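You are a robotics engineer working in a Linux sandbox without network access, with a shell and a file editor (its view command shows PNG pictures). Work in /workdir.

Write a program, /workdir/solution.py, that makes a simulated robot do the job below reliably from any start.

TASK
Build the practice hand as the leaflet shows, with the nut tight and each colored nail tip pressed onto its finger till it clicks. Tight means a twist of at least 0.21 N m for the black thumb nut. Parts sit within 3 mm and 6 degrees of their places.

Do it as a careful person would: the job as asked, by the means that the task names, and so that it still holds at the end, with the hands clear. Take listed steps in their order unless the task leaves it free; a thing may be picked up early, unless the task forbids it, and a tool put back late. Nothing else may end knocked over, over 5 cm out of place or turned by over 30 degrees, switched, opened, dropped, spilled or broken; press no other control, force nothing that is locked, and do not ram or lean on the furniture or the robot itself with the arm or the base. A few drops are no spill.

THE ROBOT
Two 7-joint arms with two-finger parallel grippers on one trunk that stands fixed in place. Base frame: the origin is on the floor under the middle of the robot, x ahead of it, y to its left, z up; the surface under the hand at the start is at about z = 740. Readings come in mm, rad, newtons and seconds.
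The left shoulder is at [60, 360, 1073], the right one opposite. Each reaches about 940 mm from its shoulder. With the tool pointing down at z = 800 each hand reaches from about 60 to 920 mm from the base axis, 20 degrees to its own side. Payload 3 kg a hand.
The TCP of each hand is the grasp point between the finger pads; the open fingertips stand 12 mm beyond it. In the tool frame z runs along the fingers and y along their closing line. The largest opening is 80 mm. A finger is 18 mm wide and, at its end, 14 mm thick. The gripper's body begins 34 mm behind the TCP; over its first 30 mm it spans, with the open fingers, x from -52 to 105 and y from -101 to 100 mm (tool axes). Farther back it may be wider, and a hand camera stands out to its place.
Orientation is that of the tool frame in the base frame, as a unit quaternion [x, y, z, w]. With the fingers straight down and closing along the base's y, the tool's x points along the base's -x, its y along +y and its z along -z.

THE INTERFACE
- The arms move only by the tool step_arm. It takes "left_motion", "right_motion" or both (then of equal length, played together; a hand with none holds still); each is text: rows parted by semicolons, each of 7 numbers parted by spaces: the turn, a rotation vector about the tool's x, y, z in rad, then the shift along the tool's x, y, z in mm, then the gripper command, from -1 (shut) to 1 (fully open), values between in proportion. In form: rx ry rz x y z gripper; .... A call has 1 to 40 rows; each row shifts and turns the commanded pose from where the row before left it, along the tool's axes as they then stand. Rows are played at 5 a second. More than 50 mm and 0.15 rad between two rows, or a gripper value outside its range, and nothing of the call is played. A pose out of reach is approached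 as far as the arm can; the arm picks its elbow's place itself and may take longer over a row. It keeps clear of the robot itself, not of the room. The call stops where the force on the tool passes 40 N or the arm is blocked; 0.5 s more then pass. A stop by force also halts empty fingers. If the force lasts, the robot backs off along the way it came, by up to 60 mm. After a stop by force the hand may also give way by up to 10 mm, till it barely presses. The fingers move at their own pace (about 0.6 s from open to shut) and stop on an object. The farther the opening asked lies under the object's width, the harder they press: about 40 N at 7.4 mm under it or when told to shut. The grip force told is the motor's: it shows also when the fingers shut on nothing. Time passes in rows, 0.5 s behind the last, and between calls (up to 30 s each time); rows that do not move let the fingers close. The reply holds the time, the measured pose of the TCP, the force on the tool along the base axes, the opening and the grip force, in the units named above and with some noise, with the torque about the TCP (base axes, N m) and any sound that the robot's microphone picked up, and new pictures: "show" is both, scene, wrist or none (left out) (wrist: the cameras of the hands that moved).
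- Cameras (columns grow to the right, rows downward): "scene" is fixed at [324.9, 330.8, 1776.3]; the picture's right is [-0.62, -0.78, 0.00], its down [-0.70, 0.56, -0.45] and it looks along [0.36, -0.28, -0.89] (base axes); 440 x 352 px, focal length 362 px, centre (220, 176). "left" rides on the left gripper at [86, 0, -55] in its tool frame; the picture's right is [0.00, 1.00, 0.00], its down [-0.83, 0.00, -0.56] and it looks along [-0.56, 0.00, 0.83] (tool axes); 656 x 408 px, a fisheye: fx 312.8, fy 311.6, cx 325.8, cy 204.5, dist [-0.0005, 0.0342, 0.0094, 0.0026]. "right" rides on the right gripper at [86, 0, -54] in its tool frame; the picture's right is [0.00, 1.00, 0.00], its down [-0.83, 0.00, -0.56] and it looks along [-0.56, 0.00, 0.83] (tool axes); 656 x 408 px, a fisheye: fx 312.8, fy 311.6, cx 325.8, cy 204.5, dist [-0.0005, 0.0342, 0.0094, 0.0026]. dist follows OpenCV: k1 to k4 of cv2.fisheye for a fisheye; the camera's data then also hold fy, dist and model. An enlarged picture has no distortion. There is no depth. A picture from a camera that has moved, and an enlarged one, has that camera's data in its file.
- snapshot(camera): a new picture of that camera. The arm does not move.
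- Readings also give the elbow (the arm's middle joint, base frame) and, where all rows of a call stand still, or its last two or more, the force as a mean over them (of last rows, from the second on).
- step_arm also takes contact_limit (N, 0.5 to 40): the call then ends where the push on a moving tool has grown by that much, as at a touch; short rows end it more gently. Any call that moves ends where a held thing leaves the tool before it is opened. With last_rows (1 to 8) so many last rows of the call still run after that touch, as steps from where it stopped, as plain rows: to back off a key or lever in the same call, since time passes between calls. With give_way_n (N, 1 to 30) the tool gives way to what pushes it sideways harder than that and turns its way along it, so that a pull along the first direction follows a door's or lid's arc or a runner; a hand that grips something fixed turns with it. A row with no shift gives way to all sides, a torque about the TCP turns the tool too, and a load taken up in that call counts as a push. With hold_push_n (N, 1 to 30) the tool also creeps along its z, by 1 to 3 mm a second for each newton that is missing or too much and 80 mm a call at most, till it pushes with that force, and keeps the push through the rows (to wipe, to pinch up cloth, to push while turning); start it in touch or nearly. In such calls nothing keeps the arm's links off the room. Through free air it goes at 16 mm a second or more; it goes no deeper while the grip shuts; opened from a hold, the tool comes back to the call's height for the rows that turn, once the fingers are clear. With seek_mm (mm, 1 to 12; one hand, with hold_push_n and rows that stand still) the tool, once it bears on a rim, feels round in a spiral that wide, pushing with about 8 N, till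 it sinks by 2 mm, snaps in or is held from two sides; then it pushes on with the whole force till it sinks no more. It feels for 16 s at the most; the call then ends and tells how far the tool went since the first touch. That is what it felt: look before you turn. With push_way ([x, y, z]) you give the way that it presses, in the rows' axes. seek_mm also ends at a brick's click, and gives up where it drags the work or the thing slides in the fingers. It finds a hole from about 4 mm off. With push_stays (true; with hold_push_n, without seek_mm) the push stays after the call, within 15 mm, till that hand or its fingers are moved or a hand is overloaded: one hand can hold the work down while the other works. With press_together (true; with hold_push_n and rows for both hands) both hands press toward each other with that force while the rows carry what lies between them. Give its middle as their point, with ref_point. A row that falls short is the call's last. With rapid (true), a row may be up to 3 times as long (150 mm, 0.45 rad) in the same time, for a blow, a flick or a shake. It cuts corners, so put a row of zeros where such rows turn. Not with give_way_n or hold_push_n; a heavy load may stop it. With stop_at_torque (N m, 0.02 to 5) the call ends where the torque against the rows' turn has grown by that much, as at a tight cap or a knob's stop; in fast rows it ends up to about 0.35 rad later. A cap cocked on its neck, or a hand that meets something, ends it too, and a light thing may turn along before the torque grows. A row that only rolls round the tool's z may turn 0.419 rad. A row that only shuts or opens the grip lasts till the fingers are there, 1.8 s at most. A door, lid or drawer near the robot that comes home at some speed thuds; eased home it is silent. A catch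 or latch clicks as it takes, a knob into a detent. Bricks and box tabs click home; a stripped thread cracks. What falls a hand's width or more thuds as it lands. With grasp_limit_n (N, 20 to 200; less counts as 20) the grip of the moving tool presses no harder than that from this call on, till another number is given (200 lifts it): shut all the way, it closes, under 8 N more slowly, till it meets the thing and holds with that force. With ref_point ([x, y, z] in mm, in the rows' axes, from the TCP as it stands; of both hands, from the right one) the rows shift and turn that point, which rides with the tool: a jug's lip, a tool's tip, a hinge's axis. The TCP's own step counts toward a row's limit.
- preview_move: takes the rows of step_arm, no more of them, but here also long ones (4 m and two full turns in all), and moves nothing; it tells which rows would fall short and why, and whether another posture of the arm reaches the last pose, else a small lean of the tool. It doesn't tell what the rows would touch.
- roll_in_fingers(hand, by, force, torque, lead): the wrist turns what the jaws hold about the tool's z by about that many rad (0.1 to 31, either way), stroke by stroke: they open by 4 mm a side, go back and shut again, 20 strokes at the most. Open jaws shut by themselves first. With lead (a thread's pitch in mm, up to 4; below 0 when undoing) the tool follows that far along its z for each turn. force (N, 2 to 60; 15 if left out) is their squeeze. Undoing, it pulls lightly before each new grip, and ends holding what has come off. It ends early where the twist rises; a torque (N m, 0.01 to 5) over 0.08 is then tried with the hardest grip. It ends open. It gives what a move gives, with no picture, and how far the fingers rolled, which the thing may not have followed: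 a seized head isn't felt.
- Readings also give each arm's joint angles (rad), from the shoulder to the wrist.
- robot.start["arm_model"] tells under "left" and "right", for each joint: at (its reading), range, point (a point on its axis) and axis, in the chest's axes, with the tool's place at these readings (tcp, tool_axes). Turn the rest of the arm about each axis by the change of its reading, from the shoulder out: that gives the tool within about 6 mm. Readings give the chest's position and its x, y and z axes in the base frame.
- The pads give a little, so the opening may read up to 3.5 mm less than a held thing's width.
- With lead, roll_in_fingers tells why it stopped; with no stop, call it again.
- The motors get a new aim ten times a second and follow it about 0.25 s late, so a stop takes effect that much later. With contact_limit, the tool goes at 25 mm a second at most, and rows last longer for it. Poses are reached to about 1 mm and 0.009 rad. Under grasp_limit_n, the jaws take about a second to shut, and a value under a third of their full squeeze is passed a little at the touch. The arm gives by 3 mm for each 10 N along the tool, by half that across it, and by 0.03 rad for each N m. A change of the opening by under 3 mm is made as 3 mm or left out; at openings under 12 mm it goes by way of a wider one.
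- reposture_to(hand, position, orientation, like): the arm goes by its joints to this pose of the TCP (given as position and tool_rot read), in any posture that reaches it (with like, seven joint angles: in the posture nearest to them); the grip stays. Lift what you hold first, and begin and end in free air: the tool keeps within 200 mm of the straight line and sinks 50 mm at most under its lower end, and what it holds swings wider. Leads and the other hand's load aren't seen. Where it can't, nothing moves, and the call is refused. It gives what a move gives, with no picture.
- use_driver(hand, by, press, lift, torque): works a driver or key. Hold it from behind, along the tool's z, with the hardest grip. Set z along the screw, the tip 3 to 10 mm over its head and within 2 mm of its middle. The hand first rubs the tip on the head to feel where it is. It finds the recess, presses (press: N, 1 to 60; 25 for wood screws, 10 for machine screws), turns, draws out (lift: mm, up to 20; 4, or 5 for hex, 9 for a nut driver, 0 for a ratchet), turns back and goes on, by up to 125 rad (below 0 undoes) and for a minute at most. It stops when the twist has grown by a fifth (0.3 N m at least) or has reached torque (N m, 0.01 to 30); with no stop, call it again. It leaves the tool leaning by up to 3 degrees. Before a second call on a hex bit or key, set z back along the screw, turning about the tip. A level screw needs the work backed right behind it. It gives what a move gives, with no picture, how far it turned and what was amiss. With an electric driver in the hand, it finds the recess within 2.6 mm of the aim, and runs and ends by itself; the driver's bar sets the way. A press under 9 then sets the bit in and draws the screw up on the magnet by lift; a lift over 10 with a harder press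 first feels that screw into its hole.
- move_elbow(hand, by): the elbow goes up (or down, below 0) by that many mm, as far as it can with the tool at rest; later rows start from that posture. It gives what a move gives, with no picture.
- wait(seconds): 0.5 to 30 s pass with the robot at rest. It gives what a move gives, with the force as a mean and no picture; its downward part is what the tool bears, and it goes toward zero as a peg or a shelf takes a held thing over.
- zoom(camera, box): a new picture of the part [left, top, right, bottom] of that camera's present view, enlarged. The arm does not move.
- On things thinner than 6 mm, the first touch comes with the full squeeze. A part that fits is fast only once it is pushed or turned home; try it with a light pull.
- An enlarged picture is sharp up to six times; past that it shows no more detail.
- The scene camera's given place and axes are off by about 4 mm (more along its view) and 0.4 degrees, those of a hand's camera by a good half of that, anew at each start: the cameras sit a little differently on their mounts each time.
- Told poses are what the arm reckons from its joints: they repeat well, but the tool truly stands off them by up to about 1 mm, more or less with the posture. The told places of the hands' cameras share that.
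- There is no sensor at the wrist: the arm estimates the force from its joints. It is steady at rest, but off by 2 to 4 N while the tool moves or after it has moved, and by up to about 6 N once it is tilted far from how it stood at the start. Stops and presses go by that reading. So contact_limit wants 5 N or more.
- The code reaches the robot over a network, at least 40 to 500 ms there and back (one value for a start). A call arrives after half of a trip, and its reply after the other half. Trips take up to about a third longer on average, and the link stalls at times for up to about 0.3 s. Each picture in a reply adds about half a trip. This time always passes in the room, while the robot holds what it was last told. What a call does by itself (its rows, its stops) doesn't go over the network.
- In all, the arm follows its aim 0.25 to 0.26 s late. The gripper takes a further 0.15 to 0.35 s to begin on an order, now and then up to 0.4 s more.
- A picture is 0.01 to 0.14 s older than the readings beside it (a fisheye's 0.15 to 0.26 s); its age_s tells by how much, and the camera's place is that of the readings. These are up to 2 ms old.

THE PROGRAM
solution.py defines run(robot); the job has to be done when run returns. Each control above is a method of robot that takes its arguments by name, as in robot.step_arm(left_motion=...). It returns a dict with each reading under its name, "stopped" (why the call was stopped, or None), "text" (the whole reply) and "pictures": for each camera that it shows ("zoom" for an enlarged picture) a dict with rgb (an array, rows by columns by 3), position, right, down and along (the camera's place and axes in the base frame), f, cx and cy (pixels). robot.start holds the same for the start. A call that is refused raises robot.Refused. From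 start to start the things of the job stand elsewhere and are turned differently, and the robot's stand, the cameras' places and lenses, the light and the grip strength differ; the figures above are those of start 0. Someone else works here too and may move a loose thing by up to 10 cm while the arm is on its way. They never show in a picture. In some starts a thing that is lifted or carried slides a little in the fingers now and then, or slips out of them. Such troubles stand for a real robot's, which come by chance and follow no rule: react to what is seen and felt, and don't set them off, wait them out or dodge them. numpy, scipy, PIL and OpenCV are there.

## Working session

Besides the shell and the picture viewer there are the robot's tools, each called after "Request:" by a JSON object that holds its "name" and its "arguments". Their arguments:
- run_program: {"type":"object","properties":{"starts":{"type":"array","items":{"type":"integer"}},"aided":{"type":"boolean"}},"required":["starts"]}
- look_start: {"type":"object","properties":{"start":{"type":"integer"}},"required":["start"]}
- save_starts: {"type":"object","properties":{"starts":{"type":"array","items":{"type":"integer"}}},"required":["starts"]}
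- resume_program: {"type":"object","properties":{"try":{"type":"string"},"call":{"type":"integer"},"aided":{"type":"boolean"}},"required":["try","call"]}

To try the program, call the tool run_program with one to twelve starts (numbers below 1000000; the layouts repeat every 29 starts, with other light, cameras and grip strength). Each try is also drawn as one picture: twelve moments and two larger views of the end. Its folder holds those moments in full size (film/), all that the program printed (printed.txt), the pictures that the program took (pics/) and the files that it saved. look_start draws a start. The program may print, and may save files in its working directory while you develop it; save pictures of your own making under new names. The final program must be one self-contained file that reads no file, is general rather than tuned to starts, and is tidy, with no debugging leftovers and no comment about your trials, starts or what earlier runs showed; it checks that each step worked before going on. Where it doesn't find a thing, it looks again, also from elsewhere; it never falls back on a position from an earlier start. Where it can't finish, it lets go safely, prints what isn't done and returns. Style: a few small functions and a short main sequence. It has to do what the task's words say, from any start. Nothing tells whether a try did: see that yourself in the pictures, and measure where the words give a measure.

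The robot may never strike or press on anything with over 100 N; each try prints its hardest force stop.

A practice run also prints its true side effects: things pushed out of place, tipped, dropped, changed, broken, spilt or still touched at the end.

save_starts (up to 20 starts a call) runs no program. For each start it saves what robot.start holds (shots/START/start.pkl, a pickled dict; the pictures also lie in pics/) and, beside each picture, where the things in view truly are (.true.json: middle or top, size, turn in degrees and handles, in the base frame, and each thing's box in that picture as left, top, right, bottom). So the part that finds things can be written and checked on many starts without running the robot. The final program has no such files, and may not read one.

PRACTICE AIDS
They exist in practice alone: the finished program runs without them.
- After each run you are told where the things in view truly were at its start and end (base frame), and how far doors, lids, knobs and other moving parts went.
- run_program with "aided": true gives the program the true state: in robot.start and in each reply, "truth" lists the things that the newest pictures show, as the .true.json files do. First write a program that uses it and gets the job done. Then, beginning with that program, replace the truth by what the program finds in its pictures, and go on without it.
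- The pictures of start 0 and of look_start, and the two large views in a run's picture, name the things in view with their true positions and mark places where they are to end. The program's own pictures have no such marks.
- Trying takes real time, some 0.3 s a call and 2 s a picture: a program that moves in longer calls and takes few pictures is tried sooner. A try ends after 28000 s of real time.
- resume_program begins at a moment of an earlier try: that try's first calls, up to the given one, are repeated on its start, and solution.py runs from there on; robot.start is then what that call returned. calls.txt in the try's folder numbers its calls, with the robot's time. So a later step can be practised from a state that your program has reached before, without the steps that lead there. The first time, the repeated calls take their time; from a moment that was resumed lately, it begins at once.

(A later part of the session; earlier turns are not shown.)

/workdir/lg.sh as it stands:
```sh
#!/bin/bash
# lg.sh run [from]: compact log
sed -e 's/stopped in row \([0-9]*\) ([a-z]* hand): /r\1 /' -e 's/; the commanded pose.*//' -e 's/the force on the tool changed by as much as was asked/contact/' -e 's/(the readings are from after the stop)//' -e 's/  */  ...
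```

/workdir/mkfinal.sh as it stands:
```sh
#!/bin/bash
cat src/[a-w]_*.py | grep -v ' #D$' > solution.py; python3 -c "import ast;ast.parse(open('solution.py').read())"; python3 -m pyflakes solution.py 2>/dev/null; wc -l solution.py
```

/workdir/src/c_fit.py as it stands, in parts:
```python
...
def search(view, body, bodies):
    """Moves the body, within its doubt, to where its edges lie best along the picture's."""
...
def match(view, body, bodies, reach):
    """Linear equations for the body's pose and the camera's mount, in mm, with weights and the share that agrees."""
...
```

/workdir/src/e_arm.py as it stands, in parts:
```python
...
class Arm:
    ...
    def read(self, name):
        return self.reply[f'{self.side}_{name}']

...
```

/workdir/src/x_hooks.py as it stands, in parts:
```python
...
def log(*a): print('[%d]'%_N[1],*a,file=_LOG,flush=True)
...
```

```bash
cd /workdir; ./lg.sh 037_start101 | grep -v best | awk -F'[][]' '($2>=318 && $2<=333) || ($2>=422 && $2<=475)' | cut -c1-200
```

```text
[319] fit v90 stand moved [-0.13 -0.19 -0.26 0. 0. -0.14] at [690.74 60.17 760.85 0.02 -0.02 0.11] sup 1.00
[319] fit v90 little moved [-0.58 0.28 0.07 0. 0.01 0.21] at [645.1 29.13 766.24 -0.1 -1. 27.33] sup 0.94
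[320] fit v91 little moved [-0.13 -0.03 0.01 0. 0. -0.01] at [644.99 29.04 766.25 -0.1 -0.99 27.32] sup 0.97
[320] measure orange slid [-0.08 0.09 0.28 -0.22 0.61 -0.33] sup 0.99
[320] TRUTH orange mine-true [-1.13 -0.36 -0.23] yaw -0.1 tilt 3 true [596.0, 3.0, 808.0] -63.0 [804.0, 812.0]
[322] left cl9 t 805.3 [596.5, 4.4, 798.2] F [-1.7, 2.1, 0.1] w 14.2 STOP None {}
[323] circled [ 1.19 -1.12 4.16 -0.41 -0.1 -0.11] [0.3, 1.2, 5.3]
[324] left cl7 t 813.8 [597.8, 3.4, 794.7] F [-0.6, 5.0, 16.0] w 14.2 STOP None {}
[324] lower orange 1.4 left [ 1.05 -1.16 3.96 -0.46 -0.32 -0.11] held [ 3.51 0.04 -12.89 -0.22 0.61 -0.33]
[325] left {'hold_push_n': 13} t 816.4 [597.9, 3.1, 793.8] F [-3.0, 1.5, 12.2] w 14.4 STOP None {}
[326] left {'hold_push_n': 18} t 818.9 [597.7, 1.9, 789.7] F [-3.6, -0.3, 15.6] w 14.2 STOP None {}
[327] left {'hold_push_n': 22} t 821.5 [597.9, 1.6, 786.5] F [-5.8, 0.2, 21.3] w 13.9 STOP None {}
[328] fit v92 stand moved [ 0.49 0.4 -0.08 -0. -0. 0.21] at [691.24 60.57 760.78 0.01 -0.02 0.32] sup 0.00
[328] fit v92 little moved [-0.61 -0.62 -0.1 0. 0. 1.66] at [644.74 28.21 766.14 -0.12 -0.99 28.98] sup 0.95
[329] fit v93 little moved [ 0.09 -0.11 0.01 -0. 0. 0.06] at [644.87 28.16 766.15 -0.12 -0.99 29.04] sup 0.72
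[329] measure orange slid [13.26 -0.36 0.53 0.18 -6.3 -0.22] sup 1.00
[329] TRUTH orange mine-true [ 8.64 4.38 -7.93] yaw -0.5 tilt 5 true [599.0, 2.0, 786.0] -62.0 [781.0, 791.0]
[329] off [14.54 -1.25 -2.95 -0.47 -6.58 -1.53]
[330] LOST orange it does not go in
[330] ASIDE orange [590.06 -69.18 740.06 0. 0. 30. ] roll 0 drop 0.5
[332] left cl6 t 834.4 [576.3, -76.7, 752.4] F [-0.3, 2.2, 1.8] w 13.9 STOP r9 contact
[332] down -1.2682857137572228 gap -0.7
[422] LOST pink it slipped out of the jaws
[427] socket 1.03
[427] colour 0.82
[429] gap -2.4 [ 0.52 3.33 -0. ]
[429] EXAMINE pink [535.91 101.38 739.52 -0. 0. -8.25] sup 1.00 1.00 []
[429] TRUTH pink mine-true [-1.49 0.31 -0.66] yaw -0.3 tilt 0 true [531.0, 102.0, 744.0] -98.0 [740.0, 747.0]
[431] fit v122 pink moved [-0.73 -0.64 0.67 0. 0. 0.06] at [535.1 100.85 740.19 -0. 0. -8.19] sup 0.98
[433] left cl9 t 1009.3 [529.5, 101.8, 756.4] F [-2.8, 1.4, 1.4] w 23.0 STOP None {}
[434] fit v123 pink moved [ 0.21 0.29 -0.3 -0. 0. -0.21] at [535.35 101.11 739.88 -0. 0. -8.4 ] sup 1.00
[434] TRUTH pink mine-true [-2.06 0.06 -0.29] yaw -0.4 tilt 0 true [531.0, 102.0, 744.0] -98.0 [740.0, 747.0]
[438] fit v124 stand moved [-0.3 0.13 0.27 0. 0. 0.02] at [690.04 59.8 761.49 0.02 0.01 -0.01] sup 0.95
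[438] fit v124 middle moved [-0.84 0.13 -0.09 0. -0.01 0.15] at [644.32 71.4 766.72 -0.23 -0.61 -6.28] sup 0.89
[439] fit v125 middle moved [ 0.09 -0.16 -0. -0. 0. -0.06] at [644.39 71.23 766.72 -0.23 -0.61 -6.34] sup 0.93
[439] measure pink slid [-0.37 0.02 0.45 -0.12 0.98 0. ] sup 0.99
[439] TRUTH pink mine-true [-2.96 0.38 0.56] yaw -0.6 tilt 1 true [571.0, 80.0, 808.0] -96.0 [804.0, 812.0]
[441] left cl9 t 1018.0 [568.6, 79.9, 801.0] F [-1.6, 1.8, 1.6] w 13.2 STOP None {}
[442] circled [ 0.72 0.1 1.3 -0.13 -0.1 0.17] [-3.2, 1.6, -0.6]
[443] left cl7 t 1026.5 [568.8, 79.7, 795.8] F [-3.9, 1.9, 3.2] w 13.2 STOP None {}
[443] lower pink 1.4 left [ 0.67 0.01 1.1 -0.13 -0.1 0.17] held [ 0.82 -0. -17.05 -0.12 15.98 -0.01]
[444] left {'hold_push_n': 13} t 1029.0 [568.3, 79.4, 794.3] F [-8.8, 3.3, 10.1] w 13.2 STOP None {}
[445] left {'hold_push_n': 18} t 1031.0 [567.7, 78.2, 798.5] F [-5.5, 1.8, 4.2] w 0.0 STOP r8 the force on the tool passed its limit at 40 N 
[445] LOST pink it slipped out of the jaws
[450] socket 1.01
[450] colour 0.76
[452] gap 12.0 [ 0.63 2.51 -0.28]
[452] EXAMINE pink [576.28 78.25 778.03 -0. 0. -5.34] sup 0.99 0.98 []
[452] TRUTH pink mine-true [-0.17 -0.15 -1.15] yaw 0.7 tilt 0 true [570.0, 79.0, 783.0] -96.0 [780.0, 787.0]
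[454] fit v128 pink moved [-1.36 0.23 1.87 0. 0. -0.12] at [574.95 78.6 779.89 -0. 0. -5.45] sup 0.97
[456] left cl9 t 1049.9 [572.1, 78.9, 792.2] F [-1.1, 1.6, 1.0] w 23.3 STOP None {}
[457] fit v129 pink moved [-0.16 -0.36 -0.15 0. 0. -0.12] at [574.75 78.25 779.74 -0. 0. -5.58] sup 0.93
[457] TRUTH pink mine-true [-1.69 -0.12 0.56] yaw 0.4 tilt 0 true [570.0, 79.0, 783.0] -96.0 [780.0, 787.0]
[461] fit v130 stand moved [ 0.38 -0.34 -0.02 0. 0. -0.06] at [690.43 59.46 761.47 0.02 0.02 -0.07] sup 0.95
[461] fit v130 middle moved [-0.04 -0.38 -0.37 0. 0. -0.04] at [644.72 70.57 766.34 -0.23 -0.61 -6.44] sup 0.90
[462] fit v131 middle moved [ 0.15 0.1 -0.01 -0. 0. -0.05] at [644.88 70.64 766.33 -0.23 -0.61 -6.49] sup 0.89
[462] measure pink slid [-0.25 -0.1 0.23 0.07 0.21 0.51] sup 1.00
[462] TRUTH pink mine-true [-2.1 -0.02 0.76] yaw -0.9 tilt 1 true [569.0, 80.0, 808.0] -95.0 [804.0, 812.0]
[464] left cl9 t 1057.7 [572.5, 79.1, 797.7] F [-2.5, 2.1, 1.0] w 14.4 STOP None {}
[465] circled [ 0.07 -0.63 2.03 -0.39 0.22 0.12] [-2.4, 0.7, 0.6]
[466] left cl7 t 1066.4 [572.0, 78.4, 792.2] F [-3.2, 1.2, 1.3] w 14.4 STOP r3 contact
[466] lower pink 1.4 left [ 0.08 -0.73 1.93 -0.39 0.22 0.12] held [ 2.43 -0.07 -12.24 0.07 0.21 0.51]
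[467] left {'hold_push_n': 13} t 1068.9 [571.9, 77.8, 791.8] F [-7.2, 3.3, 12.0] w 14.4 STOP None {}
[468] left {'hold_push_n': 18} t 1071.5 [571.5, 78.0, 790.5] F [-11.2, 3.5, 17.9] w 14.4 STOP None {'heard': 'snap'}
[469] fit v132 stand moved [-0.14 0.45 -0.43 0. 0. -0.06] at [690.29 59.91 761.05 0.03 0.02 -0.13] sup 0.93
[469] fit v132 middle moved [-0.53 -0.3 -0.11 -0. -0. 1.2 ] at [644.19 70.9 765.78 -0.23 -0.6 -5.35] sup 1.00
[470] fit v133 middle moved [0.15 0.09 0.01 0. 0. 0.03] at [644.35 70.97 765.79 -0.23 -0.6 -5.32] sup 1.00
[470] measure pink slid [-0.15 0.05 0.11 0.03 0.49 0.22] sup 1.00
[470] TRUTH pink mine-true [-2.59 0.31 0.21] yaw -0.2 tilt 1 true [570.0, 78.0, 782.0] -96.0 [778.0, 786.0]
[470] off [-0.08 -0. 0.84 -0.31 0.69 -0.84]
[470] TRUE pink lateral -0.5 base [-0.02 0.45 0.23 -0.23 -0.63 0.81] [-11.2, 3.5, 17.9]
[474] fit v134 stand moved [-0.13 -0.02 0.1 0. 0.01 0.13] at [690.16 59.89 761.15 0.03 0.03 -0. ] sup 0.94
[474] fit v134 pink moved [ 0.37 0.2 1.16 -0.05 1.11 -0.54] at [574.13 77.47 778.82 -0.23 0.52 -5.73] sup 1.00
[474] pink OFF [ 0.37 0.2 1.16 -0.05 1.11 -0.54] sup 1.00
[474] TRUTH pink mine-true [-2.27 0.13 0.71] yaw 0.3 tilt 0 true [570.0, 78.0, 782.0] -96.0 [779.0, 786.0]
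[474] STATE pink
```

```bash
cd /workdir; cat > t34.py <<'EOF'
import glob,re,numpy as np
rows=[]
for d in sorted(glob.glob('runs/03[0-7]_*')):
    try: L=open(d+'/log.txt').read().splitlines()
    except: continue
    for i,l in enumerate(L):
        m=re.match(r'\[(\d+)\] lower (red|teal|orange|purple|pink) ([\d.]+) left \[([^\]]*)\] held \[([^\]]*)\]',l)
        if not m: continue
        left=np.array(m[4].split(),float); held=np.array(m[5].split(),float)
        F=re.search(r' F \[([^\]]*)\]',L[i-1]); F=np.array(F[1].split(','),float) if F else np.zeros(3)
        nx=[x for x in L[i+1:i+5] if 'hold_push_n' in x]
        if any('INJECT' in x for x in L[i+1:i+3]): continue
        snap=[k for k,x in enumerate(nx) if 'snap' in x]
        pre='snap' in L[i-1] or 'snap' in L[i-3]
        stop=any('40 N' in x for x in nx)
        rows.append((left[2],F[2],(snap[0] if snap else -1) if nx else 9,stop,held[2],held[4],d[5:],m[2]))
rows.sort()
print(len(rows))
for r in rows:
    if r[0]>1.9 or r[2]==-1 or r[3]: print('%.2f F%.1f snap %d stop %d heldz %.1f pitch %.1f %s %s'%r)
import collections
print(collections.Counter(r[2] for r in rows))
print(np.percentile([r[0] for r in rows if r[2]>=0],[5,25,50,75,95,99]))
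EOF
python3 t34.py
```

```text
240
0.18 F2.7 snap 1 stop 1 heldz -12.3 pitch 0.6 036_start64 orange
0.76 F4.7 snap 1 stop 1 heldz -12.0 pitch 0.6 037_start105 orange
1.10 F3.2 snap -1 stop 1 heldz -17.1 pitch 16.0 037_start101 pink
1.12 F6.9 snap 1 stop 1 heldz -12.4 pitch 1.0 037_start104 orange
1.28 F1.9 snap -1 stop 0 heldz -16.0 pitch 12.8 036_start43 purple
1.91 F4.6 snap 1 stop 0 heldz -15.6 pitch 6.7 030_start14 teal
1.93 F1.3 snap 1 stop 0 heldz -12.2 pitch 0.2 037_start101 pink
1.99 F5.6 snap 1 stop 0 heldz -11.8 pitch 0.3 034_start44 orange
2.00 F-1.4 snap 0 stop 0 heldz -13.6 pitch 1.0 030_start4 red
2.00 F0.3 snap 1 stop 0 heldz -12.3 pitch 1.2 036_start63 red
2.00 F5.0 snap 1 stop 0 heldz -12.8 pitch 0.4 037_start105 pink
2.01 F2.6 snap 1 stop 0 heldz -12.5 pitch 0.7 031_start34 pink
2.02 F6.0 snap 1 stop 0 heldz -14.3 pitch 3.8 037_start104 pink
2.06 F1.0 snap 1 stop 0 heldz -12.3 pitch 0.9 034_start47 pink
2.07 F5.2 snap 0 stop 0 heldz -13.0 pitch 0.9 036_start62 pink
2.08 F-0.5 snap 0 stop 0 heldz -13.6 pitch 0.6 037_start100 pink
2.09 F1.6 snap 1 stop 0 heldz -12.2 pitch 0.6 036_start24 pink
2.09 F6.4 snap -1 stop 1 heldz -12.8 pitch -1.5 037_start104 teal
2.11 F4.6 snap 1 stop 0 heldz -11.8 pitch 3.5 031_start30 red
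2.12 F2.0 snap 1 stop 0 heldz -12.0 pitch 0.8 037_start109 teal
2.12 F3.7 snap 0 stop 0 heldz -12.8 pitch 0.7 034_start59 orange
2.16 F0.4 snap 0 stop 0 heldz -12.2 pitch 0.2 034_start60 pink
2.61 F0.7 snap 1 stop 0 heldz -13.0 pitch 3.8 031_start39 pink
3.21 F6.8 snap 0 stop 0 heldz -13.6 pitch 0.8 031_start31 pink
3.27 F2.8 snap -1 stop 0 heldz -13.1 pitch -1.9 030_start6 teal
3.53 F6.7 snap -1 stop 0 heldz -12.0 pitch 0.3 036_start63 orange
3.93 F2.1 snap 1 stop 0 heldz -12.3 pitch 0.8 031_start40 pink
3.96 F16.0 snap -1 stop 0 heldz -12.9 pitch 0.6 037_start101 orange
5.30 F-0.2 snap -1 stop 0 heldz -14.6 pitch 3.3 031_start35 red
6.70 F2.2 snap -1 stop 0 heldz -12.1 pitch -0.8 030_start6 teal
Counter({1: 125, 0: 107, -1: 8})
[0.541  0.91   1.19   1.485  2.0145 2.4705]
```

```bash
cd /workdir; cat >> t34.py <<'EOF'
print('tilted or high')
for r in sorted(rows,key=lambda r:r[4]):
    if abs(r[5])>5 or r[4]<-14.3: print('%.2f F%.1f snap %d stop %d heldz %.1f pitch %.1f %s %s'%r)
EOF
python3 t34.py | sed -n '/tilted/,$p'
```

```text
tilted or high
1.10 F3.2 snap -1 stop 1 heldz -17.1 pitch 16.0 037_start101 pink
0.71 F1.2 snap 0 stop 0 heldz -16.6 pitch 13.0 031_start38 orange
1.28 F1.9 snap -1 stop 0 heldz -16.0 pitch 12.8 036_start43 purple
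1.91 F4.6 snap 1 stop 0 heldz -15.6 pitch 6.7 030_start14 teal
1.45 F4.2 snap 0 stop 0 heldz -14.9 pitch 7.5 037_start102 pink
5.30 F-0.2 snap -1 stop 0 heldz -14.6 pitch 3.3 031_start35 red
2.02 F6.0 snap 1 stop 0 heldz -14.3 pitch 3.8 037_start104 pink
1.06 F2.9 snap 0 stop 0 heldz -14.3 pitch 6.8 030_start7 pink
1.20 F6.2 snap 1 stop 0 heldz -13.2 pitch 9.6 036_start20 purple
0.67 F4.6 snap 1 stop 0 heldz -12.7 pitch 9.5 034_start42 red
0.89 F3.2 snap 0 stop 0 heldz -12.7 pitch 6.5 034_start45 purple
0.81 F3.0 snap 0 stop 0 heldz -12.6 pitch 6.1 034_start47 purple
0.86 F5.0 snap 1 stop 0 heldz -12.5 pitch 6.2 037_start100 orange
1.46 F4.9 snap 0 stop 0 heldz -12.4 pitch 9.3 037_start107 purple
0.85 F5.5 snap 0 stop 0 heldz -12.4 pitch 9.8 031_start36 purple
1.10 F5.7 snap 0 stop 0 heldz -11.9 pitch 6.4 034_start42 orange
```

```bash
cd /workdir; ls runs/037_start104 | grep -v -E "^v[0-9]+|^state"; cat > ends037.txt <<'EOF'
100 695 60 -91|695 59 -90|673 117 -147|624 103 -111|617 74 -95|620 45 -79|630 17 -61|691 60 -103|656 149 -147|582 117 -111|570 78 -95|576 37 -79|595 2 -63
101 695 60 -90|695 60 -91|673 117 -147|624 103 -112|616 73 -95|620 44 -79|630 17 -62|691 60 166|656 149 -146|582 117 -112|570 78 -96|576 37 -80|596 2 -62
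102 694 -40 -90|695 -41 -90|673 17 -148|622 3 -113|615 -27 -96|619 -56 -80|629 -83 -64|691 -40 -140|656 49 -148|581 17 -113|569 -22 -96|575 -63 -80|594 -97 -65
103 695 -40 -90|695 -40 -91|673 17 -148|623 3 -112|616 -27 -96|620 -55 -80|630 -83 -63|691 -40 -67|657 49 -148|582 17 -113|570 -21 -97|576 -62 -81|595 -97 -64
104 645 9 -89|644 9 -90|623 66 -148|573 52 -113|566 23 -97|570 -6 -82|580 -34 -64|641 10 114|606 98 -147|532 67 -113|519 28 -98|526 -12 -82|545 -47 -67
105 695 110 -90|695 109 -90|672 167 -148|623 153 -112|616 123 -96|619 94 -79|629 67 -63|691 110 -97|655 199 -146|582 168 -112|569 128 -96|576 87 -80|595 52 -64
106 695 -40 -90|694 -40 -91|673 17 -148|623 2 -112|616 -26 -96|620 -55 -81|630 -83 -64|691 -40 50|656 49 -147|582 17 -112|570 -21 -96|576 -61 -82|595 -96 -65
107 744 10 -90|745 9 -90|722 66 -147|672 53 -112|665 23 -96|669 -6 -80|679 -33 -63|741 10 -7|705 98 -146|631 67 -112|619 29 -96|625 -13 -81|644 -47 -65
108 695 10 -89|694 10 -90|673 67 -147|623 53 -112|616 23 -96|620 -6 -81|630 -34 -63|691 10 178|656 99 -147|582 67 -113|569 28 -96|576 -12 -81|596 -48 -64
109 695 60 -90|695 60 -91|673 117 -148|623 103 -112|616 74 -96|619 44 -80|630 16 -62|691 60 30|656 149 -146|581 116 -111|569 78 -96|576 37 -80|595 2 -62
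EOF
python3 meas.py ends037.txt | tail -23
```

```text
calls.txt
film
film.png
log.txt
pics
printed.txt
solution.py
texts.txt
offset from place in the stand frame (mm / deg)
         palm      cover      thumb      index     middle       ring     little       teal        red       pink     purple     orange
100   0.0/-1.0   1.0/+0.0   1.3/+1.0   2.5/+1.0   2.5/+1.0   2.0/+1.0   1.8/+2.0   0.7/+1.0   0.9/+1.0   1.7/+1.0   0.8/+1.0   1.0/+0.0
101   0.0/+0.0   0.0/-1.0   1.3/+1.0   2.5/+0.0   1.6/+1.0   1.9/+1.0   1.8/+1.0   0.7/+2.0   0.9/+0.0   1.7/+0.0   0.8/+0.0   1.9/+1.0
102   1.0/+0.0   1.0/+0.0   1.3/+0.0   0.6/-1.0   0.9/+0.0   0.9/+0.0   0.9/-1.0   0.7/+0.0   0.3/-1.0   0.9/+0.0   0.3/+0.0   0.4/-2.0
103   0.0/+0.0   0.0/-1.0   1.3/+0.0   1.5/+0.0   1.6/+0.0   2.0/+0.0   1.8/+0.0   1.4/+0.0   0.9/-1.0   1.7/-1.0   1.1/-1.0   0.9/-1.0
104   1.0/+1.0   1.4/+0.0   2.1/+0.0   2.0/-1.0   1.6/-1.0   1.9/-2.0   1.7/-1.0   1.7/+1.0   0.9/-1.0   0.9/-2.0   1.1/-2.0   0.9/-4.0
105   0.0/+0.0   1.0/+0.0   0.9/+0.0   1.5/+0.0   1.6/+0.0   0.9/+1.0   0.9/+0.0   1.1/+2.0   1.1/+0.0   0.9/+0.0   0.8/+0.0   1.0/-1.0
106   0.0/+0.0   1.0/-1.0   1.3/+0.0   2.0/+0.0   1.5/+0.0   2.0/-1.0   1.8/-1.0   0.7/+1.0   0.9/+0.0   1.7/+0.0   2.0/-2.0   1.6/-2.0
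107   1.0/+0.0   1.0/+0.0   1.9/+1.0   0.6/+0.0   0.9/+0.0   0.9/+0.0   0.9/+0.0   1.9/+2.0   0.3/+0.0   0.8/+0.0   0.3/-1.0   0.4/-2.0
108   0.0/+1.0   1.0/+0.0   1.3/+1.0   1.5/+0.0   1.6/+0.0   1.9/-1.0   1.7/+0.0   0.7/+1.0   0.9/-1.0   0.9/+0.0   1.1/-1.0   1.9/-1.0
109   0.0/+0.0   0.0/-1.0   1.3/+0.0   1.5/+0.0   1.5/+0.0   0.9/+0.0   1.7/+1.0   0.7/+2.0   1.3/+1.0   0.9/+0.0   0.8/+0.0   1.0/+1.0
offset from place on its base
100              1.0/+1.0   1.3/+2.0   2.4/+2.0   2.5/+2.0   2.2/+2.0   2.5/+3.0   0.5/+0.0   1.6/+0.0   0.7/+0.0   1.2/-0.0   1.3/-2.0
101              0.0/-1.0   1.3/+1.0   2.5/+0.0   1.6/+1.0   1.9/+1.0   1.8/+1.0   0.5/+1.0   1.6/-0.0   1.0/-1.0   1.4/-1.0   0.6/-0.0
102              1.4/+0.0   2.1/-0.0   1.5/-1.0   1.6/-0.0   1.9/-0.0   1.8/-1.0   0.7/+0.0   1.1/+0.0   0.3/-0.0   1.1/+0.0   1.0/-1.0
103              0.0/-1.0   1.3/-0.0   1.5/+0.0   1.6/-0.0   2.0/-0.0   1.8/+0.0   0.3/+0.0   0.6/-1.0   1.2/-1.0   1.1/-1.0   0.8/-1.0
104              1.0/-1.0   2.0/-1.0   2.4/-2.0   2.4/-2.0   2.7/-3.0   1.9/-2.0   0.7/+1.0   0.9/+0.0   1.1/-1.0   1.0/+0.0   0.7/-3.0
105              1.0/+0.0   0.9/-0.0   1.5/+0.0   1.6/-0.0   0.9/+1.0   0.9/+0.0   0.7/+2.0   1.2/-0.0   0.8/-0.0   0.7/-1.0   1.2/-1.0
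106              1.0/-1.0   1.3/-0.0   2.0/+0.0   1.5/-0.0   2.0/-1.0   1.8/-1.0   0.7/+1.0   1.2/-0.0   0.3/-0.0   1.0/-1.0   0.7/-1.0
107              1.4/+0.0   2.1/+1.0   1.5/+0.0   1.6/-0.0   1.9/-0.0   1.8/+0.0   0.5/+1.0   0.6/-0.0   1.2/-0.0   1.1/-1.0   0.8/-2.0
108              1.0/-1.0   2.0/+0.0   2.4/-1.0   1.8/-1.0   2.0/-2.0   1.2/-1.0   0.5/+0.0   0.6/-1.0   0.8/-0.0   1.0/+0.0   0.2/-1.0
109              0.0/-1.0   1.3/-0.0   1.5/+0.0   1.5/-0.0   0.9/-0.0   1.7/+1.0   0.7/+2.0   1.8/+1.0   1.2/-0.0   0.1/+0.0   1.2/-0.0
```

```bash
cd /workdir; ./mkfinal.sh; python3 unused.py; grep -n -E "#D|log\(|truth|dump\(|_TAG|open\(" solution.py; awk 'length>140' solution.py; cp solution.py old/final038.py; cp -r src old/src038
```

```text
1511 solution.py
unused def run
unused def __post_init__
unused locals spot {'merit'}
longest line 143
[('fit', 28), ('grasp', 28), ('hand_over', 26), ('examine', 26)]
473:    logs = np.log(view.rgb + 2) - np.log(np.median(view.rgb[row, column], axis=0) + 2)
    choices = sorted(product(pitches, (0,) if name in NAILS else range(-12, 13, 6), how.swivels, how.places), key=lambda choice: cost(*choice))
```

Request:
{"name": "run_program", "arguments": {"starts": [65,66,67,68,69,70,71,72,73,74,75,76]}}

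```text
start 65: the program ran to its end; ended at 1017 s after 412 calls; force stops 0; side effects: none; picture: runs/038_start65/film.png
truly, at the start (base frame, mm): practice hand palm middle [672.0, 87.0, 749.0], turned -90.0 degrees; practice hand cover middle [763.0, 449.0, 746.0], turned -69.0 degrees; practice thumb middle [817.0, -254.0, 749.0], turned -173.0 degrees; practice index finger middle [486.0, -426.0, 749.0], turned -150.0 degrees; practice middle finger middle [604.0, -272.0, 749.0], turned -11.0 degrees; practice ring finger middle [710.0, -454.0, 749.0], turned 169.0 degrees; practice little finger middle [747.0, -352.0, 749.0], turned -56.0 degrees; black thumb nut middle [447.0, 303.0, 748.0], turned 151.0 degrees; teal nail tip middle [806.0, 108.0, 762.0], turned -74.0 degrees; red nail tip middle [768.0, 238.0, 762.0], turned -74.0 degrees; pink nail tip middle [793.0, 151.0, 762.0], turned -74.0 degrees; purple nail tip middle [818.0, 65.0, 762.0], turned -74.0 degrees; orange nail tip middle [780.0, 195.0, 762.0], turned -74.0 degrees; nail tip holder middle [795.0, 152.0, 751.0], turned -74.0 degrees
truly, at the end (base frame, mm): practice hand palm middle [695.0, -90.0, 771.0], turned -90.0 degrees; practice hand cover middle [695.0, -90.0, 786.0], turned -90.0 degrees; practice thumb middle [673.0, -33.0, 775.0], turned -148.0 degrees; practice index finger middle [623.0, -47.0, 775.0], turned -112.0 degrees; practice middle finger middle [616.0, -76.0, 775.0], turned -97.0 degrees; practice ring finger middle [620.0, -105.0, 775.0], turned -81.0 degrees; practice little finger middle [630.0, -133.0, 775.0], turned -62.0 degrees; black thumb nut middle [691.0, -90.0, 801.0], turned 104.0 degrees; teal nail tip middle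 [657.0, -1.0, 782.0], turned -147.0 degrees; red nail tip middle [582.0, -33.0, 782.0], turned -112.0 degrees; pink nail tip middle [570.0, -70.0, 782.0], turned -97.0 degrees; purple nail tip middle [576.0, -111.0, 782.0], turned -81.0 degrees; orange nail tip middle [595.0, -147.0, 782.0], turned -64.0 degrees
thumb: it slipped out of the jaws; looking for it again
cover: it slipped out of the jaws; looking for it again
The hand is built.

start 66: the program ran to its end; ended at 1202 s after 480 calls; force stops 1, the hardest at 40 N; side effects: none; picture: runs/038_start66/film.png
truly, at the start (base frame, mm): practice hand palm middle [501.0, 100.0, 749.0], turned -15.0 degrees; practice hand cover middle [642.0, 333.0, 746.0], turned 34.0 degrees; practice thumb middle [604.0, -487.0, 749.0], turned -157.0 degrees; practice index finger middle [794.0, -282.0, 749.0], turned 126.0 degrees; practice middle finger middle [706.0, -224.0, 749.0], turned 1.0 degrees; practice ring finger middle [511.0, -308.0, 749.0], turned -137.0 degrees; practice little finger middle [661.0, -360.0, 749.0], turned 6.0 degrees; black thumb nut middle [747.0, 375.0, 748.0], turned 61.0 degrees; teal nail tip middle [794.0, 154.0, 762.0], turned -84.0 degrees; red nail tip middle [780.0, 288.0, 762.0], turned -84.0 degrees; pink nail tip middle [789.0, 198.0, 762.0], turned -84.0 degrees; purple nail tip middle [799.0, 109.0, 762.0], turned -84.0 degrees; orange nail tip middle [785.0, 243.0, 762.0], turned -84.0 degrees; nail tip holder middle [791.0, 199.0, 751.0], turned -84.0 degrees; leaflet middle [942.0, 27.0, 873.0], turned -90.0 degrees
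truly, at the end (base frame, mm): practice hand palm middle [695.0, -40.0, 771.0], turned -90.0 degrees; practice hand cover middle [695.0, -41.0, 786.0], turned -90.0 degrees; practice thumb middle [673.0, 17.0, 775.0], turned -147.0 degrees; practice index finger middle [623.0, 3.0, 775.0], turned -111.0 degrees; practice middle finger middle [617.0, -26.0, 775.0], turned -96.0 degrees; practice ring finger middle [620.0, -55.0, 775.0], turned -80.0 degrees; practice little finger middle [630.0, -83.0, 775.0], turned -62.0 degrees; black thumb nut middle [691.0, -40.0, 801.0], turned 5.0 degrees; teal nail tip middle [656.0, 49.0, 782.0], turned -146.0 degrees; red nail tip middle [582.0, 16.0, 782.0], turned -111.0 degrees; pink nail tip middle [570.0, -21.0, 782.0], turned -96.0 degrees; purple nail tip middle [576.0, -61.0, 782.0], turned -81.0 degrees; orange nail tip middle [595.0, -98.0, 782.0], turned -63.0 degrees
middle: it slipped out of the jaws; looking for it again
middle: it slipped out of the jaws; looking for it again
cover: something is in the way of the jaws; looking for it again
pink: it slipped out of the jaws; looking for it again
The hand is built.

start 67: the program ran to its end; ended at 1021 s after 390 calls; force stops 0; side effects: none; picture: runs/038_start67/film.png
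truly, at the start (base frame, mm): practice hand palm middle [500.0, 156.0, 749.0], turned 34.0 degrees; practice hand cover middle [464.0, 300.0, 746.0], turned -21.0 degrees; practice thumb middle [467.0, -228.0, 749.0], turned 14.0 degrees; practice index finger middle [640.0, -466.0, 749.0], turned -96.0 degrees; practice middle finger middle [750.0, -168.0, 749.0], turned 14.0 degrees; practice ring finger middle [722.0, -285.0, 749.0], turned 42.0 degrees; practice little finger middle [510.0, -394.0, 749.0], turned -111.0 degrees; black thumb nut middle [626.0, 89.0, 748.0], turned 68.0 degrees; teal nail tip middle [751.0, 152.0, 762.0], turned -99.0 degrees; red nail tip middle [771.0, 285.0, 762.0], turned -99.0 degrees; pink nail tip middle [757.0, 196.0, 762.0], turned -99.0 degrees; purple nail tip middle [744.0, 107.0, 762.0], turned -99.0 degrees; orange nail tip middle [764.0, 241.0, 762.0], turned -99.0 degrees; nail tip holder middle [759.0, 196.0, 751.0], turned -99.0 degrees; leaflet middle [905.0, -161.0, 873.0], turned -90.0 degrees
truly, at the end (base frame, mm): practice hand palm middle [645.0, -90.0, 771.0], turned -89.0 degrees; practice hand cover middle [644.0, -90.0, 786.0], turned -90.0 degrees; practice thumb middle [622.0, -34.0, 775.0], turned -147.0 degrees; practice index finger middle [573.0, -48.0, 775.0], turned -112.0 degrees; practice middle finger middle [566.0, -77.0, 775.0], turned -96.0 degrees; practice ring finger middle [570.0, -106.0, 775.0], turned -80.0 degrees; practice little finger middle [580.0, -133.0, 775.0], turned -64.0 degrees; black thumb nut middle [641.0, -90.0, 801.0], turned -3.0 degrees; teal nail tip middle [605.0, -2.0, 782.0], turned -147.0 degrees; red nail tip middle [532.0, -33.0, 782.0], turned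 -112.0 degrees; pink nail tip middle [520.0, -71.0, 782.0], turned -96.0 degrees; purple nail tip middle [526.0, -113.0, 782.0], turned -81.0 degrees; orange nail tip middle [545.0, -146.0, 782.0], turned -66.0 degrees
thumb: it has been moved; looking for it again
The hand is built.

start 68: the program ran to its end; ended at 930 s after 360 calls; force stops 1, the hardest at 40 N; side effects: none; picture: runs/038_start68/film.png
truly, at the start (base frame, mm): practice hand palm middle [498.0, 152.0, 749.0], turned -96.0 degrees; practice hand cover middle [632.0, 358.0, 746.0], turned 167.0 degrees; practice thumb middle [661.0, -223.0, 749.0], turned 146.0 degrees; practice index finger middle [446.0, -338.0, 749.0], turned -103.0 degrees; practice middle finger middle [587.0, -279.0, 749.0], turned -21.0 degrees; practice ring finger middle [535.0, -172.0, 749.0], turned -107.0 degrees; practice little finger middle [773.0, -237.0, 749.0], turned -98.0 degrees; black thumb nut middle [679.0, 141.0, 748.0], turned 73.0 degrees; teal nail tip middle [802.0, 104.0, 762.0], turned -90.0 degrees; red nail tip middle [801.0, 239.0, 762.0], turned -90.0 degrees; pink nail tip middle [801.0, 149.0, 762.0], turned -90.0 degrees; purple nail tip middle [802.0, 59.0, 762.0], turned -90.0 degrees; orange nail tip middle [801.0, 194.0, 762.0], turned -90.0 degrees; nail tip holder middle [803.0, 149.0, 751.0], turned -90.0 degrees; leaflet middle [948.0, -50.0, 873.0], turned -88.0 degrees
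truly, at the end (base frame, mm): practice hand palm middle [645.0, -40.0, 771.0], turned -90.0 degrees; practice hand cover middle [644.0, -41.0, 786.0], turned -90.0 degrees; practice thumb middle [623.0, 16.0, 775.0], turned -148.0 degrees; practice index finger middle [573.0, 3.0, 775.0], turned -112.0 degrees; practice middle finger middle [565.0, -27.0, 775.0], turned -96.0 degrees; practice ring finger middle [570.0, -56.0, 775.0], turned -81.0 degrees; practice little finger middle [580.0, -83.0, 775.0], turned -63.0 degrees; black thumb nut middle [641.0, -40.0, 801.0], turned 16.0 degrees; teal nail tip middle [606.0, 49.0, 782.0], turned -147.0 degrees; red nail tip middle [532.0, 17.0, 782.0], turned -112.0 degrees; pink nail tip middle [519.0, -22.0, 782.0], turned -96.0 degrees; purple nail tip middle [526.0, -63.0, 782.0], turned -82.0 degrees; orange nail tip middle [545.0, -97.0, 782.0], turned -65.0 degrees
The hand is built.

start 69: the program ran to its end; ended at 886 s after 374 calls; force stops 0; side effects: none; picture: runs/038_start69/film.png
truly, at the start (base frame, mm): practice hand palm middle [524.0, 139.0, 749.0], turned 7.0 degrees; practice hand cover middle [655.0, 446.0, 746.0], turned -43.0 degrees; practice thumb middle [610.0, -247.0, 749.0], turned 142.0 degrees; practice index finger middle [517.0, -524.0, 749.0], turned -111.0 degrees; practice middle finger middle [470.0, -302.0, 749.0], turned -135.0 degrees; practice ring finger middle [530.0, -396.0, 749.0], turned 125.0 degrees; practice little finger middle [732.0, -197.0, 749.0], turned -82.0 degrees; black thumb nut middle [630.0, 201.0, 748.0], turned -152.0 degrees; teal nail tip middle [735.0, 156.0, 762.0], turned -95.0 degrees; red nail tip middle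 [746.0, 291.0, 762.0], turned -95.0 degrees; pink nail tip middle [739.0, 201.0, 762.0], turned -95.0 degrees; purple nail tip middle [732.0, 111.0, 762.0], turned -95.0 degrees; orange nail tip middle [743.0, 246.0, 762.0], turned -95.0 degrees; nail tip holder middle [741.0, 201.0, 751.0], turned -95.0 degrees; leaflet middle [911.0, -122.0, 873.0], turned -94.0 degrees
truly, at the end (base frame, mm): practice hand palm middle [645.0, -90.0, 771.0], turned -90.0 degrees; practice hand cover middle [645.0, -91.0, 786.0], turned -90.0 degrees; practice thumb middle [623.0, -33.0, 775.0], turned -148.0 degrees; practice index finger middle [573.0, -47.0, 775.0], turned -112.0 degrees; practice middle finger middle [566.0, -77.0, 775.0], turned -96.0 degrees; practice ring finger middle [569.0, -106.0, 775.0], turned -80.0 degrees; practice little finger middle [580.0, -133.0, 775.0], turned -64.0 degrees; black thumb nut middle [641.0, -90.0, 801.0], turned 143.0 degrees; teal nail tip middle [606.0, -1.0, 782.0], turned -147.0 degrees; red nail tip middle [532.0, -33.0, 782.0], turned -113.0 degrees; pink nail tip middle [519.0, -71.0, 782.0], turned -98.0 degrees; purple nail tip middle [526.0, -113.0, 782.0], turned -80.0 degrees; orange nail tip middle [545.0, -147.0, 782.0], turned -65.0 degrees
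orange: it slipped out of the jaws; looking for it again
The hand is built.

start 70: the program ran to its end; ended at 1205 s after 509 calls; force stops 0; side effects: none; picture: runs/038_start70/film.png
truly, at the start (base frame, mm): practice hand palm middle [705.0, 173.0, 749.0], turned 65.0 degrees; practice hand cover middle [633.0, 309.0, 746.0], turned 16.0 degrees; practice thumb middle [716.0, -270.0, 749.0], turned 135.0 degrees; practice index finger middle [798.0, -269.0, 749.0], turned 156.0 degrees; practice middle finger middle [759.0, -396.0, 749.0], turned 82.0 degrees; practice ring finger middle [819.0, -155.0, 749.0], turned 142.0 degrees; practice little finger middle [650.0, -402.0, 749.0], turned 76.0 degrees; black thumb nut middle [736.0, 408.0, 748.0], turned -90.0 degrees; teal nail tip middle [825.0, 200.0, 762.0], turned -91.0 degrees; red nail tip middle [826.0, 335.0, 762.0], turned -91.0 degrees; pink nail tip middle [825.0, 245.0, 762.0], turned -91.0 degrees; purple nail tip middle [824.0, 155.0, 762.0], turned -91.0 degrees; orange nail tip middle [826.0, 290.0, 762.0], turned -91.0 degrees; nail tip holder middle [827.0, 245.0, 751.0], turned -91.0 degrees
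truly, at the end (base frame, mm): practice hand palm middle [745.0, -40.0, 771.0], turned -89.0 degrees; practice hand cover middle [744.0, -40.0, 786.0], turned -90.0 degrees; practice thumb middle [723.0, 16.0, 775.0], turned -147.0 degrees; practice index finger middle [673.0, 3.0, 775.0], turned -112.0 degrees; practice middle finger middle [666.0, -27.0, 775.0], turned -97.0 degrees; practice ring finger middle [670.0, -55.0, 775.0], turned -82.0 degrees; practice little finger middle [680.0, -83.0, 775.0], turned -64.0 degrees; black thumb nut middle [741.0, -40.0, 801.0], turned -109.0 degrees; teal nail tip middle [705.0, 48.0, 782.0], turned -147.0 degrees; red nail tip middle [632.0, 17.0, 782.0], turned -113.0 degrees; pink nail tip middle [620.0, -21.0, 782.0], turned -97.0 degrees; purple nail tip middle [626.0, -61.0, 782.0], turned -82.0 degrees; orange nail tip middle [645.0, -97.0, 782.0], turned -65.0 degrees
palm: it has turned in the jaws; looking for it again
nut: it slipped out of the jaws; looking for it again
pink: it slipped out of the jaws; looking for it again
The hand is built.

start 71: the program ran to its end; ended at 872 s after 346 calls; force stops 0; side effects: none; picture: runs/038_start71/film.png
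truly, at the start (base frame, mm): practice hand palm middle [584.0, 270.0, 749.0], turned -177.0 degrees; practice hand cover middle [714.0, 517.0, 746.0], turned -12.0 degrees; practice thumb middle [623.0, -233.0, 749.0], turned -6.0 degrees; practice index finger middle [725.0, -136.0, 749.0], turned -157.0 degrees; practice middle finger middle [742.0, -237.0, 749.0], turned -89.0 degrees; practice ring finger middle [640.0, -127.0, 749.0], turned -156.0 degrees; practice little finger middle [722.0, -331.0, 749.0], turned 164.0 degrees; black thumb nut middle [495.0, 319.0, 748.0], turned -57.0 degrees; teal nail tip middle [839.0, 272.0, 762.0], turned -104.0 degrees; red nail tip middle [873.0, 403.0, 762.0], turned -104.0 degrees; pink nail tip middle [850.0, 315.0, 762.0], turned -104.0 degrees; purple nail tip middle [828.0, 228.0, 762.0], turned -104.0 degrees; orange nail tip middle [862.0, 359.0, 762.0], turned -104.0 degrees; leaflet middle [922.0, -41.0, 873.0], turned -93.0 degrees
truly, at the end (base frame, mm): practice hand palm middle [695.0, 60.0, 771.0], turned -90.0 degrees; practice hand cover middle [694.0, 60.0, 786.0], turned -90.0 degrees; practice thumb middle [674.0, 116.0, 775.0], turned -148.0 degrees; practice index finger middle [623.0, 103.0, 775.0], turned -113.0 degrees; practice middle finger middle [616.0, 73.0, 775.0], turned -96.0 degrees; practice ring finger middle [620.0, 44.0, 775.0], turned -80.0 degrees; practice little finger middle [630.0, 16.0, 775.0], turned -62.0 degrees; black thumb nut middle [691.0, 60.0, 801.0], turned -96.0 degrees; teal nail tip middle [657.0, 148.0, 782.0], turned -147.0 degrees; red nail tip middle [583.0, 117.0, 782.0], turned -112.0 degrees; pink nail tip middle [570.0, 78.0, 782.0], turned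 -96.0 degrees; purple nail tip middle [576.0, 37.0, 782.0], turned -81.0 degrees; orange nail tip middle [595.0, 2.0, 782.0], turned -63.0 degrees
ring: it has been moved; looking for it again
The hand is built.

start 72: the program ran to its end; ended at 967 s after 369 calls; force stops 0; side effects: none; picture: runs/038_start72/film.png
truly, at the start (base frame, mm): practice hand palm middle [607.0, 259.0, 749.0], turned 14.0 degrees; practice hand cover middle [438.0, 384.0, 746.0], turned 132.0 degrees; practice thumb middle [473.0, -66.0, 749.0], turned 177.0 degrees; practice index finger middle [661.0, -283.0, 749.0], turned -173.0 degrees; practice middle finger middle [647.0, -105.0, 749.0], turned -65.0 degrees; practice ring finger middle [571.0, -396.0, 749.0], turned 153.0 degrees; practice little finger middle [799.0, -179.0, 749.0], turned 29.0 degrees; black thumb nut middle [806.0, 158.0, 748.0], turned 168.0 degrees; teal nail tip middle [734.0, 291.0, 762.0], turned -99.0 degrees; red nail tip middle [756.0, 424.0, 762.0], turned -99.0 degrees; pink nail tip middle [741.0, 335.0, 762.0], turned -99.0 degrees; purple nail tip middle [727.0, 247.0, 762.0], turned -99.0 degrees; orange nail tip middle [748.0, 380.0, 762.0], turned -99.0 degrees; nail tip holder middle [743.0, 335.0, 751.0], turned -99.0 degrees
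truly, at the end (base frame, mm): practice hand palm middle [695.0, 60.0, 771.0], turned -90.0 degrees; practice hand cover middle [694.0, 59.0, 786.0], turned -90.0 degrees; practice thumb middle [673.0, 117.0, 775.0], turned -147.0 degrees; practice index finger middle [623.0, 103.0, 775.0], turned -112.0 degrees; practice middle finger middle [616.0, 73.0, 775.0], turned -96.0 degrees; practice ring finger middle [619.0, 44.0, 775.0], turned -80.0 degrees; practice little finger middle [630.0, 17.0, 775.0], turned -63.0 degrees; black thumb nut middle [691.0, 60.0, 801.0], turned 99.0 degrees; teal nail tip middle [656.0, 149.0, 782.0], turned -147.0 degrees; red nail tip middle [582.0, 118.0, 782.0], turned -112.0 degrees; pink nail tip middle [569.0, 78.0, 782.0], turned -96.0 degrees; purple nail tip middle [575.0, 37.0, 782.0], turned -81.0 degrees; orange nail tip middle [595.0, 3.0, 782.0], turned -64.0 degrees
The hand is built.

start 73: the program ran to its end; ended at 1045 s after 438 calls; force stops 0; side effects: none; picture: runs/038_start73/film.png
truly, at the start (base frame, mm): practice hand palm middle [529.0, 161.0, 749.0], turned 7.0 degrees; practice hand cover middle [576.0, 350.0, 746.0], turned 90.0 degrees; practice thumb middle [778.0, -86.0, 749.0], turned 17.0 degrees; practice index finger middle [774.0, -297.0, 749.0], turned -15.0 degrees; practice middle finger middle [636.0, -402.0, 749.0], turned 32.0 degrees; practice ring finger middle [525.0, -153.0, 749.0], turned -139.0 degrees; practice little finger middle [764.0, -528.0, 749.0], turned -79.0 degrees; black thumb nut middle [891.0, 254.0, 748.0], turned -96.0 degrees; teal nail tip middle [764.0, 169.0, 762.0], turned -89.0 degrees; red nail tip middle [762.0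, 304.0, 762.0], turned -89.0 degrees; pink nail tip middle [763.0, 214.0, 762.0], turned -89.0 degrees; purple nail tip middle [765.0, 124.0, 762.0], turned -89.0 degrees; orange nail tip middle [763.0, 259.0, 762.0], turned -89.0 degrees; nail tip holder middle [765.0, 214.0, 751.0], turned -89.0 degrees
truly, at the end (base frame, mm): practice hand palm middle [695.0, -41.0, 771.0], turned -90.0 degrees; practice hand cover middle [694.0, -41.0, 786.0], turned -90.0 degrees; practice thumb middle [673.0, 16.0, 775.0], turned -148.0 degrees; practice index finger middle [623.0, 2.0, 775.0], turned -112.0 degrees; practice middle finger middle [616.0, -27.0, 775.0], turned -96.0 degrees; practice ring finger middle [620.0, -56.0, 775.0], turned -81.0 degrees; practice little finger middle [630.0, -83.0, 775.0], turned -64.0 degrees; black thumb nut middle [691.0, -40.0, 801.0], turned -177.0 degrees; teal nail tip middle [657.0, 48.0, 782.0], turned -148.0 degrees; red nail tip middle [582.0, 16.0, 782.0], turned -112.0 degrees; pink nail tip middle [570.0, -22.0, 782.0], turned -96.0 degrees; purple nail tip middle [576.0, -62.0, 782.0], turned -82.0 degrees; orange nail tip middle [595.0, -97.0, 782.0], turned -65.0 degrees
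thumb: the jaws did not get it; looking for it again
thumb: the jaws did not get it; looking for it again
The hand is built.

start 74: the program ran to its end; ended at 969 s after 390 calls; force stops 0; side effects: none; picture: runs/038_start74/film.png
truly, at the start (base frame, mm): practice hand palm middle [502.0, 129.0, 749.0], turned -22.0 degrees; practice hand cover middle [669.0, 288.0, 746.0], turned -144.0 degrees; practice thumb middle [838.0, -124.0, 749.0], turned 167.0 degrees; practice index finger middle [517.0, -260.0, 749.0], turned -66.0 degrees; practice middle finger middle [728.0, -432.0, 749.0], turned 84.0 degrees; practice ring finger middle [752.0, -276.0, 749.0], turned 73.0 degrees; practice little finger middle [507.0, -52.0, 749.0], turned -4.0 degrees; black thumb nut middle [454.0, 285.0, 748.0], turned -8.0 degrees; teal nail tip middle [818.0, 158.0, 762.0], turned -82.0 degrees; red nail tip middle [798.0, 292.0, 762.0], turned -82.0 degrees; pink nail tip middle [811.0, 203.0, 762.0], turned -82.0 degrees; purple nail tip middle [824.0, 114.0, 762.0], turned -82.0 degrees; orange nail tip middle [805.0, 247.0, 762.0], turned -82.0 degrees; leaflet middle [985.0, -139.0, 873.0], turned -94.0 degrees; nail tip holder middle [813.0, 203.0, 751.0], turned -82.0 degrees
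truly, at the end (base frame, mm): practice hand palm middle [695.0, -40.0, 771.0], turned -90.0 degrees; practice hand cover middle [695.0, -41.0, 786.0], turned -90.0 degrees; practice thumb middle [673.0, 16.0, 775.0], turned -148.0 degrees; practice index finger middle [623.0, 3.0, 775.0], turned -113.0 degrees; practice middle finger middle [616.0, -27.0, 775.0], turned -96.0 degrees; practice ring finger middle [620.0, -56.0, 775.0], turned -81.0 degrees; practice little finger middle [630.0, -83.0, 775.0], turned -64.0 degrees; black thumb nut middle [691.0, -40.0, 801.0], turned -69.0 degrees; teal nail tip middle [657.0, 49.0, 782.0], turned -148.0 degrees; red nail tip middle [582.0, 17.0, 782.0], turned -113.0 degrees; pink nail tip middle [569.0, -22.0, 782.0], turned -96.0 degrees; purple nail tip middle [576.0, -62.0, 782.0], turned -81.0 degrees; orange nail tip middle [595.0, -97.0, 782.0], turned -64.0 degrees
ring: it has been moved; looking for it again
The hand is built.

start 75: the program ran to its end; ended at 1153 s after 439 calls; force stops 0; side effects: none; picture: runs/038_start75/film.png
truly, at the start (base frame, mm): practice hand palm middle [540.0, 233.0, 749.0], turned -141.0 degrees; practice hand cover middle [629.0, 399.0, 746.0], turned -139.0 degrees; practice thumb middle [626.0, -144.0, 749.0], turned -144.0 degrees; practice index finger middle [644.0, -347.0, 749.0], turned -126.0 degrees; practice middle finger middle [781.0, -312.0, 749.0], turned -12.0 degrees; practice ring finger middle [501.0, -261.0, 749.0], turned -169.0 degrees; practice little finger middle [431.0, -80.0, 749.0], turned 116.0 degrees; black thumb nut middle [819.0, 413.0, 748.0], turned 165.0 degrees; teal nail tip middle [762.0, 189.0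, 762.0], turned -93.0 degrees; red nail tip middle [768.0, 324.0, 762.0], turned -93.0 degrees; pink nail tip middle [764.0, 234.0, 762.0], turned -93.0 degrees; purple nail tip middle [760.0, 144.0, 762.0], turned -93.0 degrees; orange nail tip middle [766.0, 279.0, 762.0], turned -93.0 degrees; nail tip holder middle [766.0, 234.0, 751.0], turned -93.0 degrees; leaflet middle [949.0, -2.0, 873.0], turned -93.0 degrees
truly, at the end (base frame, mm): practice hand palm middle [645.0, 10.0, 771.0], turned -90.0 degrees; practice hand cover middle [645.0, 10.0, 786.0], turned -90.0 degrees; practice thumb middle [623.0, 67.0, 775.0], turned -148.0 degrees; practice index finger middle [573.0, 53.0, 775.0], turned -111.0 degrees; practice middle finger middle [566.0, 23.0, 775.0], turned -96.0 degrees; practice ring finger middle [569.0, -6.0, 775.0], turned -80.0 degrees; practice little finger middle [580.0, -32.0, 775.0], turned -63.0 degrees; black thumb nut middle [641.0, 10.0, 801.0], turned 111.0 degrees; teal nail tip middle [606.0, 99.0, 782.0], turned -148.0 degrees; red nail tip middle [532.0, 66.0, 782.0], turned -112.0 degrees; pink nail tip middle [520.0, 28.0, 782.0], turned -96.0 degrees; purple nail tip middle [525.0, -13.0, 782.0], turned -81.0 degrees; orange nail tip middle [545.0, -46.0, 782.0], turned -65.0 degrees
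cover: it slipped out of the jaws; looking for it again
cover: it does not go in; looking for it again
The hand is built.

start 76: the program ran to its end; ended at 1019 s after 425 calls; force stops 0; side effects: none; picture: runs/038_start76/film.png
truly, at the start (base frame, mm): practice hand palm middle [771.0, 622.0, 749.0], turned -86.0 degrees; practice hand cover middle [601.0, 359.0, 746.0], turned -123.0 degrees; practice thumb middle [548.0, -40.0, 749.0], turned 156.0 degrees; practice index finger middle [747.0, -219.0, 749.0], turned -37.0 degrees; practice middle finger middle [540.0, -327.0, 749.0], turned 36.0 degrees; practice ring finger middle [713.0, -57.0, 749.0], turned 108.0 degrees; practice little finger middle [433.0, 20.0, 749.0], turned -105.0 degrees; black thumb nut middle [876.0, 520.0, 748.0], turned -64.0 degrees; teal nail tip middle [834.0, 221.0, 762.0], turned -77.0 degrees; red nail tip middle [804.0, 353.0, 762.0], turned -77.0 degrees; pink nail tip middle [824.0, 265.0, 762.0], turned -77.0 degrees; purple nail tip middle [844.0, 177.0, 762.0], turned -77.0 degrees; orange nail tip middle [814.0, 309.0, 762.0], turned -77.0 degrees
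truly, at the end (base frame, mm): practice hand palm middle [695.0, 110.0, 771.0], turned -90.0 degrees; practice hand cover middle [695.0, 110.0, 786.0], turned -89.0 degrees; practice thumb middle [673.0, 167.0, 775.0], turned -148.0 degrees; practice index finger middle [623.0, 153.0, 775.0], turned -113.0 degrees; practice middle finger middle [615.0, 124.0, 775.0], turned -96.0 degrees; practice ring finger middle [619.0, 94.0, 775.0], turned -80.0 degrees; practice little finger middle [630.0, 67.0, 775.0], turned -63.0 degrees; black thumb nut middle [691.0, 110.0, 801.0], turned -117.0 degrees; teal nail tip middle [656.0, 199.0, 782.0], turned -149.0 degrees; red nail tip middle [582.0, 168.0, 782.0], turned -113.0 degrees; pink nail tip middle [569.0, 129.0, 782.0], turned -97.0 degrees; purple nail tip middle [575.0, 87.0, 782.0], turned -81.0 degrees; orange nail tip middle [595.0, 53.0, 782.0], turned -63.0 degrees
teal: it has not stayed in its seat; looking for it again
The hand is built.
```

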